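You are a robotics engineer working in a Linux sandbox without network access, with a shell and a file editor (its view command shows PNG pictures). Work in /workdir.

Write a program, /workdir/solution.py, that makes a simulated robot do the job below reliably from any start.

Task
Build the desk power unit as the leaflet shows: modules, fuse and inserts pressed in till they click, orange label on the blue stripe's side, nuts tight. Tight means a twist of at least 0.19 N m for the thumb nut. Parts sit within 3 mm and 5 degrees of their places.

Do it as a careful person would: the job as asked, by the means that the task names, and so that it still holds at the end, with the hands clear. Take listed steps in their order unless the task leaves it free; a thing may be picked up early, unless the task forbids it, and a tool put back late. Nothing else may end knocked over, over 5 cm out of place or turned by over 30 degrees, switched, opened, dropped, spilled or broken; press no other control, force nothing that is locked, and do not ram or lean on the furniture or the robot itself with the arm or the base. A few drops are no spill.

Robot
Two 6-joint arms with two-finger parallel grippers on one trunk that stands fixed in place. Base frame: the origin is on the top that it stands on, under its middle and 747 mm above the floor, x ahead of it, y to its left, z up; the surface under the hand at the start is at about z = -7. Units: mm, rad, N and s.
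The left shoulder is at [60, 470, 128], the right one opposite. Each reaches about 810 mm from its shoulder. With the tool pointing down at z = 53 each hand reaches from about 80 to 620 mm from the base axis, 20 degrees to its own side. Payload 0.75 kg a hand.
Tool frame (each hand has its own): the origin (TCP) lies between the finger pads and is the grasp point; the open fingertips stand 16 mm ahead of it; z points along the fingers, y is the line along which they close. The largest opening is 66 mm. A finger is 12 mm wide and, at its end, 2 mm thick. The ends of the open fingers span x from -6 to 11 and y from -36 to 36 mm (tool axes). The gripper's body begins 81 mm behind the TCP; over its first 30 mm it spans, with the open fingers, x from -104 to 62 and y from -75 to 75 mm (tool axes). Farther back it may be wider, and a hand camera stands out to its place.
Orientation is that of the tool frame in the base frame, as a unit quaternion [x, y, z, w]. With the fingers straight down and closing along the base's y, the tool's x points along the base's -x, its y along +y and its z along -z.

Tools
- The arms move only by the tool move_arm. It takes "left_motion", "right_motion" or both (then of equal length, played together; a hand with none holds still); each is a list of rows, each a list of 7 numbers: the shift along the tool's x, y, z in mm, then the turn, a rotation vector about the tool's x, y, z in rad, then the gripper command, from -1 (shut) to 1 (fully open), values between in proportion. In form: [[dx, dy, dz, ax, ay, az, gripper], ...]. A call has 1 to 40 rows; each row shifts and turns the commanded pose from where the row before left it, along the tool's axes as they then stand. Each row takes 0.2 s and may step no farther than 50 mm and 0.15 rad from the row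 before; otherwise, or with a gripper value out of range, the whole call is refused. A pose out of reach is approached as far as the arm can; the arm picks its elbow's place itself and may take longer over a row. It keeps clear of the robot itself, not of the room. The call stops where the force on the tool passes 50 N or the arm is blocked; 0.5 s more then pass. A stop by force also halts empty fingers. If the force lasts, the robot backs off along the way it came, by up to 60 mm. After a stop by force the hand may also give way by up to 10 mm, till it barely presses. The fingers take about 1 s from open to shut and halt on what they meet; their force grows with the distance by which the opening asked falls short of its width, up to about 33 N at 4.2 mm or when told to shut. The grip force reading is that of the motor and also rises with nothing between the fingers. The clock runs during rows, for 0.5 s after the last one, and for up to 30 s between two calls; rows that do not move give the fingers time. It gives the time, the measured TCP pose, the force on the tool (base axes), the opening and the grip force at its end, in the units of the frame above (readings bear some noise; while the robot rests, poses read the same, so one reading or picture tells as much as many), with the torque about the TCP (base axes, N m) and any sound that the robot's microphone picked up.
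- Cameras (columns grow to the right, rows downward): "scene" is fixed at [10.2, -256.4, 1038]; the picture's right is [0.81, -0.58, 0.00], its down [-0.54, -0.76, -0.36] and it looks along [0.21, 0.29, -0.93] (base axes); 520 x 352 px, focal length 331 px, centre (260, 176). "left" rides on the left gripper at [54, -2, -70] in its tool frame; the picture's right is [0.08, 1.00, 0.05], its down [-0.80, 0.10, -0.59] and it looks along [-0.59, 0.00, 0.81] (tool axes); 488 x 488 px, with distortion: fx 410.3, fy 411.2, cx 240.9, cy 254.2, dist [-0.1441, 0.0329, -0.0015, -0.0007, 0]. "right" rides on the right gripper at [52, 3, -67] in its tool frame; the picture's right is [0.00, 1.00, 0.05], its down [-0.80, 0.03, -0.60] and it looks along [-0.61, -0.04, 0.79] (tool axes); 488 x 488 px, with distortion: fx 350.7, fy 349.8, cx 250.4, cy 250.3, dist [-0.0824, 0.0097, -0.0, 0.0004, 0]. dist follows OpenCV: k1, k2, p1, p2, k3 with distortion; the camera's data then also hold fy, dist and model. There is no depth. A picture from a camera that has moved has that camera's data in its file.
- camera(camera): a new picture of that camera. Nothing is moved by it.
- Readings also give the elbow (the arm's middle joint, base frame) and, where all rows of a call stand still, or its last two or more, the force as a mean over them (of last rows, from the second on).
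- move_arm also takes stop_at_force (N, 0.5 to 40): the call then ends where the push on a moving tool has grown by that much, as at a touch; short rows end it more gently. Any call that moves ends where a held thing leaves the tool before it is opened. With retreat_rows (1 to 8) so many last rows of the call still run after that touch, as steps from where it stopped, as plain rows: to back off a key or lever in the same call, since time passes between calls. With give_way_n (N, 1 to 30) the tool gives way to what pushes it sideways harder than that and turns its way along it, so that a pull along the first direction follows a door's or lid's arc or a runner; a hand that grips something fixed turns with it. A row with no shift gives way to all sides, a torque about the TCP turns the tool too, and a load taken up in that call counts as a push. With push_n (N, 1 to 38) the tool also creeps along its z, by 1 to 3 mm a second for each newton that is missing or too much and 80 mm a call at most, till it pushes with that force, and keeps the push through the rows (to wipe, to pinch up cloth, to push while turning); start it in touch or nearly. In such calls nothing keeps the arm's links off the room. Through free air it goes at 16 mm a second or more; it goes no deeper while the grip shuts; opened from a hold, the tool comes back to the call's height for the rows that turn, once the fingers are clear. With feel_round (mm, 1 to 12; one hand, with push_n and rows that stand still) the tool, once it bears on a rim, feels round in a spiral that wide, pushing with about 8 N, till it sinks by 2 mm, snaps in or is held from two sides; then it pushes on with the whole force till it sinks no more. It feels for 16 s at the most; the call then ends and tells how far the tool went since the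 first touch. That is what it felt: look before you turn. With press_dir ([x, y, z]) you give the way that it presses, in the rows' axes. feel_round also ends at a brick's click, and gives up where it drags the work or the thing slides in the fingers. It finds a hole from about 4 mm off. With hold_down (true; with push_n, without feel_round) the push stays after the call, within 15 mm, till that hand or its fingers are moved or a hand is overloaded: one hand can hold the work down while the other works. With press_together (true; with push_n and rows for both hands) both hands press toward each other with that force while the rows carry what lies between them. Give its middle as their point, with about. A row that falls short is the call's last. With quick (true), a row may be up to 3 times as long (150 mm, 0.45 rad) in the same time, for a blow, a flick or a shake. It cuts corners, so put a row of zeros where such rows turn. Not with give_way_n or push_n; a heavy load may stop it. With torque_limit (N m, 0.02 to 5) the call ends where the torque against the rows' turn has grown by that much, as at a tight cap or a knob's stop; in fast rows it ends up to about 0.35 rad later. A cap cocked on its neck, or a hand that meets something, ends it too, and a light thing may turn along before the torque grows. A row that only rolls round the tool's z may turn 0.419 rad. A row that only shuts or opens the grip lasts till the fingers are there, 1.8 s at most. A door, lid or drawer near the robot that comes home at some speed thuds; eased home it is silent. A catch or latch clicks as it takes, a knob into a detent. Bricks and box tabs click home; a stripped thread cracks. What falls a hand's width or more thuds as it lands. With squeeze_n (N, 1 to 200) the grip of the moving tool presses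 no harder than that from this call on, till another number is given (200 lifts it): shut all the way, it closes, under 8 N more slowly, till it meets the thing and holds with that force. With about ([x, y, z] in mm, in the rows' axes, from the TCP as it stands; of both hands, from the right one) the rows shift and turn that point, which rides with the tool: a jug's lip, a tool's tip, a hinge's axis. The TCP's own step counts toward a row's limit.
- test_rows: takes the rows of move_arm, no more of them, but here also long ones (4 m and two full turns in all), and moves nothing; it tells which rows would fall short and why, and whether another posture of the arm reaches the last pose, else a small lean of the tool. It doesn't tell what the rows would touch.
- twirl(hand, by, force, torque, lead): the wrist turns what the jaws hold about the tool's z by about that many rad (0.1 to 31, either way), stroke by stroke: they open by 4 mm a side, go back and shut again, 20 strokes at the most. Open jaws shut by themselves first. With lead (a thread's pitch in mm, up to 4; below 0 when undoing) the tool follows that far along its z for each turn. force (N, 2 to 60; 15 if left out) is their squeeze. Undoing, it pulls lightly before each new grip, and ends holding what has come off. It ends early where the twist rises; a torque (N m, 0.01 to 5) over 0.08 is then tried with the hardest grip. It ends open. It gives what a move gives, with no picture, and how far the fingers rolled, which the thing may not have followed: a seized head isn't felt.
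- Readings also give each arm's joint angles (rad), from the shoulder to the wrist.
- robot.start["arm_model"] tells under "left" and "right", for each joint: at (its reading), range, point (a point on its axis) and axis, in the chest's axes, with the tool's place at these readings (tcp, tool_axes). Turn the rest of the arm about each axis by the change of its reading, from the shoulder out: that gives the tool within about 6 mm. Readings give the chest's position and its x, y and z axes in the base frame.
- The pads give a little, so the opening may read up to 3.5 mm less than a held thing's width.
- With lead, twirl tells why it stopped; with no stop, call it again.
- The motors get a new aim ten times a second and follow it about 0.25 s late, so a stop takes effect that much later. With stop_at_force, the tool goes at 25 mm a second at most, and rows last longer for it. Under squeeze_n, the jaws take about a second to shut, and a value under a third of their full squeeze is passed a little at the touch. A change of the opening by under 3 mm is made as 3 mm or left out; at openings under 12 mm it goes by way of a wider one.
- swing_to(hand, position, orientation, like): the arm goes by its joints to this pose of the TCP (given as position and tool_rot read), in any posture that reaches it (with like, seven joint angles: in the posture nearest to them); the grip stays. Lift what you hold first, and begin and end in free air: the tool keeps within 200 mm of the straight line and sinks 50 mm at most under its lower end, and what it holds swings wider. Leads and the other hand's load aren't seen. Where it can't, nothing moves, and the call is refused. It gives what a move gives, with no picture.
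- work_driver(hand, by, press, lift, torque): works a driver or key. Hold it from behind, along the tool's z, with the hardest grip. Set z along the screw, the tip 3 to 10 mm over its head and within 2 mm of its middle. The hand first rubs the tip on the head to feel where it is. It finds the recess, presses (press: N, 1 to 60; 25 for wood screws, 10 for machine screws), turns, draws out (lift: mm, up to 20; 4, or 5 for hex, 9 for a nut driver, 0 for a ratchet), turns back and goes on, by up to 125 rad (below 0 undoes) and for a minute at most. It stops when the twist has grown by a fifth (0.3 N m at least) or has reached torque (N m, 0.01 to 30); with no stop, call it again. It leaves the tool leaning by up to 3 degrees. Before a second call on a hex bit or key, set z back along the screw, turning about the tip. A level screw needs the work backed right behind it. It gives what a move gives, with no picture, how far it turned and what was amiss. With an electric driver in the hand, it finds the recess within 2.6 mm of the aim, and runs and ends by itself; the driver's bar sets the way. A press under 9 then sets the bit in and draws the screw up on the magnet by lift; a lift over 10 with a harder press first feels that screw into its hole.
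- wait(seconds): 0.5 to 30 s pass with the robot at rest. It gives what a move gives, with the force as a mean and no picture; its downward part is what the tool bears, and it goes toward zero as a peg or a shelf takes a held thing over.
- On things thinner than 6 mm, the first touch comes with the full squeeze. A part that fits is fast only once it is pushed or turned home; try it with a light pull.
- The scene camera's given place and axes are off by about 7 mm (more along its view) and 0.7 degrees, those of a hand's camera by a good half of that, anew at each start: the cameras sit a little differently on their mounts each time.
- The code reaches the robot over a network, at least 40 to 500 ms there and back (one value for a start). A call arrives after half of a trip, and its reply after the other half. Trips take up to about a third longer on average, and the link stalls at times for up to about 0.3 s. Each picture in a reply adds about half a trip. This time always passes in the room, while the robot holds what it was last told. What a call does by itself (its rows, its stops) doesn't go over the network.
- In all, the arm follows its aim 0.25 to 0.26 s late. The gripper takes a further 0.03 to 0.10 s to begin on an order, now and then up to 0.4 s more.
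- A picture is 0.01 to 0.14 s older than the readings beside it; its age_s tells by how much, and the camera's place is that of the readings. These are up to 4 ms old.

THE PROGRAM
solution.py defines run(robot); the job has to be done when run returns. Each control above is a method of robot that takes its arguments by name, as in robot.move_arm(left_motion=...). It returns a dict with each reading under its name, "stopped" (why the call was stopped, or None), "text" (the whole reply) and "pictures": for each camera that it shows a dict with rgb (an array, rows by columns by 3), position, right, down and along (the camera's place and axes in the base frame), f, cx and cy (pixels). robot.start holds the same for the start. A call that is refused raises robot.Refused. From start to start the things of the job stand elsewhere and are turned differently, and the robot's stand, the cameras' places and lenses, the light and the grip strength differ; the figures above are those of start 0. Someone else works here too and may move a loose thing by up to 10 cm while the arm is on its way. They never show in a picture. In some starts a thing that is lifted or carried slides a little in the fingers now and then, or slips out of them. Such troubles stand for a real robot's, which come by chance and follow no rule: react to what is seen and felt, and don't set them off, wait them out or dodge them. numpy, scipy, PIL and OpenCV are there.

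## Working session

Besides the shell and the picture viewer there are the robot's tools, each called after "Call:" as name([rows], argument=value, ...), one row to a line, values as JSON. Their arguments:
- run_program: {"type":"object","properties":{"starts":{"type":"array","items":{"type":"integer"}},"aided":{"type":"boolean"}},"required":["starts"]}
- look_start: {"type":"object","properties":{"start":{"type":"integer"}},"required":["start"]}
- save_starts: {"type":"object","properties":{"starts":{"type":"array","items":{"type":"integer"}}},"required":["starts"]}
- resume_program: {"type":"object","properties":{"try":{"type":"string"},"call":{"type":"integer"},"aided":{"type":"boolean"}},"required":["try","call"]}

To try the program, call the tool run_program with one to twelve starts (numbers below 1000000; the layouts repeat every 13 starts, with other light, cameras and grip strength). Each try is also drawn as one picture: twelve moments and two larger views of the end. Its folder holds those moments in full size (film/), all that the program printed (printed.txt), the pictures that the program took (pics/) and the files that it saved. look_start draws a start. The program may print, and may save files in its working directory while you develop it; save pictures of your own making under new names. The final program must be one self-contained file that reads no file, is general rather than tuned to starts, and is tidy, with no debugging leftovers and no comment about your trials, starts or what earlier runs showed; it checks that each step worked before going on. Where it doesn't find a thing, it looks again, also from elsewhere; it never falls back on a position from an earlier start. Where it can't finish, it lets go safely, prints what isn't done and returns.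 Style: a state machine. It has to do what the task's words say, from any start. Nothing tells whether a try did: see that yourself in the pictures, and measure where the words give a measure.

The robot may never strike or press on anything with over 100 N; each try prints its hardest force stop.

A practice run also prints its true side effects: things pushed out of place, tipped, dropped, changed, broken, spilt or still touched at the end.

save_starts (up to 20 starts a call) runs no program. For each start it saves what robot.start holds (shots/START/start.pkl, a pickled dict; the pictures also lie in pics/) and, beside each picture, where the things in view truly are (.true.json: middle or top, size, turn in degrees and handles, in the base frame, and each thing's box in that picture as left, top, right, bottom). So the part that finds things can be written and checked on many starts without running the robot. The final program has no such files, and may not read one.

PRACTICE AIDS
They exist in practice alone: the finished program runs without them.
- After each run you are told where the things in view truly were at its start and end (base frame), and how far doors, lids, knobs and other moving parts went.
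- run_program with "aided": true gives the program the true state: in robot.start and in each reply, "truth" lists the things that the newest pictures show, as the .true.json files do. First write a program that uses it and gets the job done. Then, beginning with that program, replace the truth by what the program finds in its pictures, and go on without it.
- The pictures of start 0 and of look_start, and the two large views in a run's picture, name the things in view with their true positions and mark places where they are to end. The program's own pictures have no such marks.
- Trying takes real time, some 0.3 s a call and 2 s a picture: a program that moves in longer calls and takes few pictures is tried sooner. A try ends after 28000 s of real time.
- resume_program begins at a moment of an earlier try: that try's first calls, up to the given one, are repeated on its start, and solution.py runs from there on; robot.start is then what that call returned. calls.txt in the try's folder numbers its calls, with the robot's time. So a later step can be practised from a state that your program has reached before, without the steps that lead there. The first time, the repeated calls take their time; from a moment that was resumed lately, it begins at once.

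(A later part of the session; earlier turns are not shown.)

View /workdir/v/m.png

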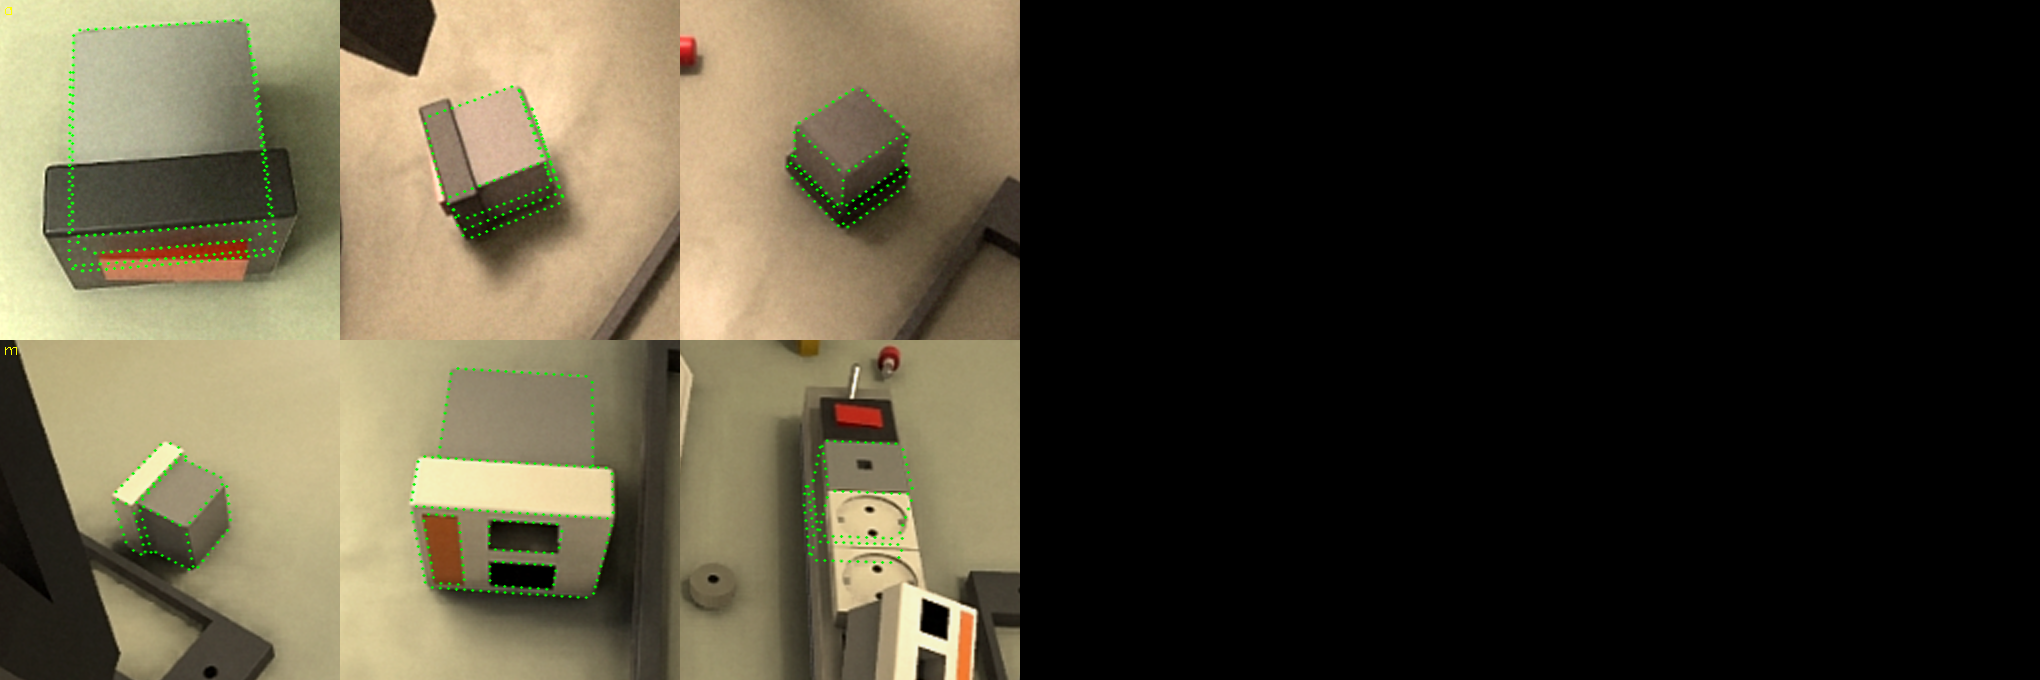

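```bash
cd /workdir && ls && wc -l src/*.py
```

```text
__pycache__
build.py
crop.py
dev.py
dims.py
e1.py
e2.py
ed.py
ex.py
exp.py
fake.py
hooks.py
kin.py
mont.py
o.sh
old
pics
runs
s.py
shots
solution.py
src
start0
t1.py
t2.py
t3.py
t4.py
t_find.py
t_held.py
t_scan.py
t_scan2.py
t_slide.py
t_views.py
tr.py
tw.py
util.py
v
  101 src/a_geometry.py
  113 src/b_shape.py
  143 src/c_parts.py
  227 src/d_picture.py
  255 src/e_arm.py
  117 src/f_world.py
  215 src/g_find.py
  168 src/h_plan.py
  527 src/i_job.py
 1866 total
```

```bash
cd /workdir && cat src/a_geometry.py src/b_shape.py src/c_parts.py
```

```text
import functools
import itertools

import cv2
import numpy as np
from scipy.spatial import cKDTree
from scipy.spatial.transform import Rotation

# --------------------------------------------------------------------------------------
# Geometry: a pose is a 4 x 4 matrix, lengths are in mm and angles in rad.
# --------------------------------------------------------------------------------------

DEG = np.pi / 180
X, Y, Z = np.eye(3)


def shift(x=0.0, y=0.0, z=0.0):
    pose = np.eye(4)
    pose[:3, 3] = x, y, z
    return pose


def turn(vector):
    pose = np.eye(4)
    pose[:3, :3] = cv2.Rodrigues(np.asarray(vector, float))[0]
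    return pose


def grow(scale):
    return np.diag([scale, scale, scale, 1.0])


def nudge(v):
    """The pose given by a shift and a rotation vector."""
    pose = turn(v[3:6])
    pose[:3, 3] = v[:3]
    return pose


def rotvec(pose):
    return Rotation.from_matrix(pose[:3, :3]).as_rotvec()


def unnudge(pose):
    return np.r_[pose[:3, 3], rotvec(pose)]


def inv(pose):
    return np.linalg.inv(pose)


def apply(pose, points):
    return np.asarray(points, float) @ pose[:3, :3].T + pose[:3, 3]


def place(pose):
    return pose[:3, 3].copy()


def upright(point, yaw):
    return shift(*point) @ turn(Z * yaw)


def bearing(v):
    return float(np.arctan2(v[1], v[0]))


def yaw_of(pose):
    return bearing(pose[:3, 0])


def wrap(angle, period=2 * np.pi):
    return (angle + period / 2) % period - period / 2


def norm(v):
    return np.linalg.norm(v, axis=-1)


def unit(v):
    return v / np.maximum(norm(v), 1e-9)[..., None]


def ramp(value, zero, one):
    return np.clip((value - zero) / (one - zero), 0, 1)


def lattice(*axes):
    """All points with these coordinates; the first one runs along the first index."""
    return np.stack(np.meshgrid(*axes, indexing="ij"), -1)


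def jacobian(function, x, step=1e-5):
    """The function's value at x and its slopes there."""
    value = function(x)
    return value, np.stack([(function(x + d) - value) / step for d in np.eye(len(x)) * step], -1)


def sized(pose, scale):
    """The pose with its shift scaled."""
    return grow(scale) @ pose @ grow(1 / scale)
# --------------------------------------------------------------------------------------
# Shapes: the edges that a thing shows, and the solids that hide what is behind it.
# --------------------------------------------------------------------------------------


class Shape:
    """Edges are rows of start, end, the normals of the two faces, and which side is darker."""

    def __init__(self):
        self.edges = np.zeros((0, 13))
        self.boxes = []
        self.drums = []
        self.spots = []

    def paint(self, colour, *points, upward=False):
        """Notes the colour that shows at these points; with upward, only when the shape's top is turned away."""
        self.spots += [(np.array(point, float), colour, upward) for point in points]
        return self

    def edge(self, a, b, face=(0, 0, 0), other=(0, 0, 0), dark=0):
        self.edges = np.vstack([self.edges, [*a, *b, *face, *other, dark]])
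        return self

    def outline(self, corners, face=Z, dark=0):
        """A figure on a face; dark is 1 where its inside is darker and -1 where lighter."""
        for a, b in zip(corners, np.roll(corners, -1, 0)):
            self.edge(a, b, face, face, dark)
        return self

    def rectangle(self, x, y, z, width, depth, dark=0):
        signs = (-1, -1), (1, -1), (1, 1), (-1, 1)
        return self.outline([(x + i * width / 2, y + j * depth / 2, z) for i, j in signs], Z, dark)

    def circle(self, x, y, z, radius, dark=0):
        return self.outline(ring(16) * radius * 1.013 + (x, y, z), Z, dark)

    def box(self, x, y, width, depth, foot, top, seen=True, solid=True):
        middle = np.array([x, y, (foot + top) / 2])
        half = np.array([width, depth, top - foot]) / 2
        if solid:
            self.boxes.append((middle - half, middle + half))
        for (a, b, c), i, j in itertools.product(((X, Y, Z), (Y, Z, X), (Z, X, Y)), (-1, 1), (-1, 1)):
            if seen:
                corner = middle + (i * b + j * c) * half
                self.edge(corner - a * half, corner + a * half, i * b, j * c)
        return self

    def drum(self, x, y, radius, foot, top, rims=True, rounded=False):
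        """A rounded upper rim shows only where it is the outline."""
        self.drums.append((x, y, radius, foot, top))
        spokes = ring(24) * radius * 1.009
        for a, b in zip(spokes, np.roll(spokes, -1, 0)) if rims else ():
            out = unit(a + b)
            self.edge(a + (x, y, foot), b + (x, y, foot), -Z, out)
            self.edge(a + (x, y, top), b + (x, y, top), *((0.5 * out - Z, -out) if rounded else (Z, out)))
        return self

    def joined(self, other, at):
        """This shape with another one set on it."""
        both = Shape()
        both.edges = np.vstack([self.edges, other.edges + np.r_[at, at, np.zeros(7)]])
        both.boxes = self.boxes + [(low + at, high + at) for low, high in other.boxes]
        both.drums = self.drums + [np.add(drum, (at[0], at[1], 0, at[2], at[2])) for drum in other.drums]
        both.spots = self.spots + [(point + at, colour, False) for point, colour, upward in other.spots if not upward]
        return both

    def cloud(self):
        """Points spread through the solids."""
        grids = [list(itertools.product(*(np.linspace(a, b, 2 + int((b - a) / 14)) for a, b in zip(low, high))))
                 for low, high in self.boxes]
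        rims = [ring(8) * radius + (x, y, z) for x, y, radius, *ends in self.drums for z in ends]
        return np.unique(np.vstack(grids + rims), axis=0)

    def edges_from(self, eye):
        """All edges, with the drums' sides as they show from the eye."""
        sides = []
        for x, y, radius, foot, top in self.drums:
            away = eye[:2] - (x, y)
            spread = np.arccos(min(1.0, radius / (norm(away) + 1e-9)))
            for angle in (bearing(away) - spread, bearing(away) + spread):
                at = x + radius * np.cos(angle), y + radius * np.sin(angle)
                sides.append([*at, foot, *at, top, *np.zeros(7)])
        return np.vstack([self.edges, *sides])

    def spots_from(self, eye):
        """The points and the colours of the spots that face the eye."""
        spots = [(point, colour) for point, colour, upward in self.spots if not upward or unit(eye)[2] < 0.5]
        points = np.array([point for point, _ in spots]).reshape(-1, 3)
        facing = ~self.hides(eye, points + unit(eye - points), 0.45)
        return points[facing], np.array([colour for _, colour in spots])[facing]

    def hides(self, eye, points, margin):
        """Which points lie behind the solids, these being swollen by the margin."""
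        ray = points - eye + 1e-9
        hidden = np.zeros(len(points), bool)
        for low, high in self.boxes:
            a, b = (low - margin - eye) / ray, (high + margin - eye) / ray
            hidden |= np.maximum(np.minimum(a, b).max(1), 0) < np.minimum(np.maximum(a, b).min(1), 1)
        for x, y, radius, foot, top in self.drums:
            off, flat = eye[:2] - (x, y), ray[:, :2]
            square = (flat ** 2).sum(1)
            nearest = -(flat @ off) / square
            half = np.sqrt(np.maximum(nearest ** 2 - (off @ off - (radius + margin) ** 2) / square, 0))
            a, b = (foot - margin - eye[2]) / ray[:, 2], (top + margin - eye[2]) / ray[:, 2]
            enter = np.maximum(np.maximum(np.minimum(a, b), nearest - half), 0)
            hidden |= enter < np.minimum(np.minimum(np.maximum(a, b), nearest + half), 1)
        return hidden


def ring(count):
    angles = np.arange(count) * 2 * np.pi / count
    return np.stack([np.cos(angles), np.sin(angles), 0 * angles], 1)
# --------------------------------------------------------------------------------------
# The parts at their nominal size. A part's frame lies under its middle; once it is built in, its x runs
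# along the trough, away from the cable gland, and the blue stripe is on the side of its -y.
# --------------------------------------------------------------------------------------

RIM, PITCH, STUD_X, STUD_TOP = 36.46, 45.29, 153.2, 61.2
FEET, PLATE_FOOT, PLATE_TOP, FRAME_TOP = 2.8, 29.4, 42.2, 11.8


def corners(x, y, z):
    return [(i * x, j * y, z) for i in (-1, 1) for j in (-1, 1)]


def trough_shape():
    shape = Shape().box(0, 0, 338, 56.45, 0, RIM).box(-173.3, 0, 8.6, 30.8, 7.6, 29)
    for bay in range(6):
        shape.rectangle((bay - 2.5) * PITCH, 0, RIM, 40.2, 36.2)
    for x in (-STUD_X, STUD_X):
        shape.drum(x, 0, 3, RIM, STUD_TOP, rims=False).box(x, 0, 8, 8, -FEET, 0, seen=False)
    stripe = [(x, -28.23, z) for x, z in ((-165.5, 4.2), (165.5, 4.2), (165.5, 9.5), (-165.5, 9.5))]
    shape.outline(stripe, -Y, 1).paint("metal", *corners(150, 17, RIM), *corners(45, 23, RIM))
    return shape.paint("dark", (-173.5, -8, 29), (-173.5, 8, 29), (-177.7, 0, 18))


def module_shape(colour):
    shape = Shape().box(0, 0, 44.1, 44.1, PLATE_FOOT, PLATE_TOP).box(0, 0, 39.6, 35.8, 1, PLATE_FOOT)
    shape.paint(colour, *(ring(4) * 22.05 + Z * 36), upward=True)
    shape.paint("grey", *(ring(4) * (19.8, 17.9, 0) + Z * 12), *corners(12, 10, 1), upward=True)
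    return shape.paint(colour, *corners(20, 18, PLATE_TOP))


def switch_shape():
    rocker = [(-8.95, -13.8, 46.7), (8.95, -13.8, 46.7), (8.95, 13.8, 44.1), (-8.95, 13.8, 44.1)]
    return module_shape("dark").outline(rocker).paint("red", *corners(4, 9, 45.4))


def fuse_module_shape():
    shape = module_shape("grey").rectangle(0, 0, PLATE_TOP, 8.3, 8.3, 1)
    return shape.paint("dark", *corners(1, 1, PLATE_TOP)).paint("grey", *corners(10, 10, PLATE_TOP))


def socket_shape():
    shape = module_shape("white").circle(0, 0, PLATE_TOP, 18.9).paint("white", (0, 7, 40.4), (0, -7, 40.4))
    shape.boxes[0][1][2] = 40.3
    for x in (-9.44, 9.44):
        shape.circle(x, 0, 40.4, 2.57, 1).paint("dark", (x, 0, 40.4))
    return shape


def data_shape():
    shape = module_shape("white").rectangle(0, -15.66, PLATE_TOP, 37.6, 8, 1)
    for x in (-10.68, 10.68):
        shape.rectangle(x, 3.19, PLATE_TOP, 14.76, 16.41, 1)
        shape.paint("dark", (x, 3.19, PLATE_TOP)).paint("orange", (x, -15.66, PLATE_TOP))
    return shape


def charger_shape():
    shape = module_shape("dark").paint("blue", *corners(3.5, 8.97, PLATE_TOP)).paint("dark", (0, 0, PLATE_TOP))
    return shape.rectangle(0, 8.97, PLATE_TOP, 15.25, 7.83, -1).rectangle(0, -8.97, PLATE_TOP, 15.25, 7.83, -1)


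def insert_shape():
    shape = Shape().box(0, 0, 16.93, 18.43, 18.1, 29.4).box(0, 0, 14.03, 15.93, 1.25, 18.1)
    shape.rectangle(0, -0.41, 29.4, 11.23, 6.58).rectangle(0, 4.41, 29.4, 3.76, 2.95, 1)
    shape.paint("dark", (-0.5, 4.41, 29.4), (0.5, 4.41, 29.4))
    return shape.paint("blue", *corners(6, 6, 29.4), *(ring(4) * (8.5, 9.3, 0) + Z * 23),
                       *(ring(4) * (7.1, 8, 0) + Z * 5), *(ring(4) * (7.1, 8, 0) + Z * 12))


def carrier_shape():
    shape = Shape().drum(0, 0, 8.1, 18.1, 29.5, rounded=True)
    shape.drum(0, 0, 3.7, 12.5, 18.1, rims=False).drum(0, 0, 2.8, 0, 12.5, rims=False)
    return shape.paint("red", *(ring(12) * 8.15 + Z * 24), *corners(3, 3, 29.5))


def frame_shape():
    shape = Shape().box(0, 0, 338, 56.4, 0, FRAME_TOP, solid=False).rectangle(0, 0, FRAME_TOP, 272.7, 45.8)
    for side in (-1, 1):
        shape.box(side * 152.7, 0, 32.6, 56.4, 0, FRAME_TOP, seen=False)
        shape.box(0, side * 25.55, 338, 5.3, 0, FRAME_TOP, seen=False).circle(side * STUD_X, 0, FRAME_TOP, 3.33)
    return shape.paint("dark", *corners(150, 16, FRAME_TOP), *corners(50, 25.5, FRAME_TOP))


def nut_shape():
    shape = Shape().drum(0, 0, 12.8, 4.1, 13.7).drum(0, 0, 7, 0, 4.1, rims=False).circle(0, 0, 13.7, 3.2)
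    return shape.paint("metal", *corners(6, 6, 13.7)).paint("dark", (0, 0, 13.7), (0, 0, 13.7))


def finger_shape(gap):
    shape = Shape()
    for side in (-1, 1):
        outline = np.array([(-18.47, 4.61, -30), (-1.94, 0, 15.64), (8.06, 0, 15.64), (8.06, 1.62, 15.64),
                            (13.14, 13.03, -10)])
        outline = (outline + Y * (gap / 2 - 0.1)) * (1, side, 1)
        for a, b in zip(outline, outline[1:]):
            shape.edge(a, b, dark=-side)
    return shape


def holder_shape():
    return Shape().box(0, 0, 43, 118, 0, 16).paint("orange", *corners(15, 50, 16), *corners(21.5, 45, 8))


def leaflet_shape():
    shape = Shape().box(0, 0, 1, 425, 3, 309).box(0, 0, 0.1, 1, 0, 3, seen=False)
    return shape.paint("white", *((0.5, y, z) for y in (-190, -50, 90, 195) for z in (20, 110)))


class Kind:
    """It looks the same after a turn by period, and much the same after one by step. It is gripped at the height
    of its head, and rests on the table at one of its leans, the usual one coming first."""

    def __init__(self, name, shape, period, step, head=0, leans=(0,)):
        self.name, self.shape, self.head, self.leans = name, shape, head, leans
        self.period, self.step = period * DEG, step
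        self.top, (_, self.width, self.length) = shape.cloud[:, 2].max(), np.sort(np.ptp(shape.cloud, axis=0))

    def alike(self, lean, spin):
        """The leans and spins in which it looks much the same as in these."""
        step = min(self.step, 90) if lean > 45 and self.length < 60 else self.step
        leans = {lean, *(other for other in self.leans if abs(other - lean) < 20)}
        return [(other, (spin + more) % 360) for other in leans for more in range(0, round(self.period / DEG), step)]

    @functools.lru_cache(None)
    def face(self, lean, spin=0):
        """Its pose over a point of the table when it is spun about its z and then tipped over."""
        pose = turn(Y * -lean * DEG) @ turn(Z * spin * DEG) @ shift(z=-self.top / 2)
        return shift(z=-apply(pose, self.shape.cloud)[:, 2].min()) @ pose


TROUGH = Kind("socket trough", trough_shape(), 360, 180)
FRAME = Kind("cover frame", frame_shape(), 180, 180, 7)
SWITCH = Kind("switch module", switch_shape(), 360, 180, 37, (0, 84, 180))
FUSE_MODULE = Kind("fuse module", fuse_module_shape(), 180, 90, 37, (0, 84, 180))
SOCKET = Kind("socket module", socket_shape(), 180, 180, 37, (0, 84, 180))
DATA = Kind("data module", data_shape(), 360, 360, 37, (0, 84, 180))
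CHARGER = Kind("charger module", charger_shape(), 180, 180, 37, (0, 84, 180))
INSERT = Kind("network insert", insert_shape(), 360, 90, 24, (85, 0, 180))
CARRIER = Kind("fuse carrier", carrier_shape(), 30, 30, 24.4, (91, 76, 180))
NUT = Kind("thumb nut", nut_shape(), 30, 30, 9, (0, 90, 180))
HOLDER = Kind("parts holder", holder_shape(), 180, 180, leans=(0, 90))
LEAFLET = Kind("leaflet", leaflet_shape(), 180, 180, leans=(30,))
```

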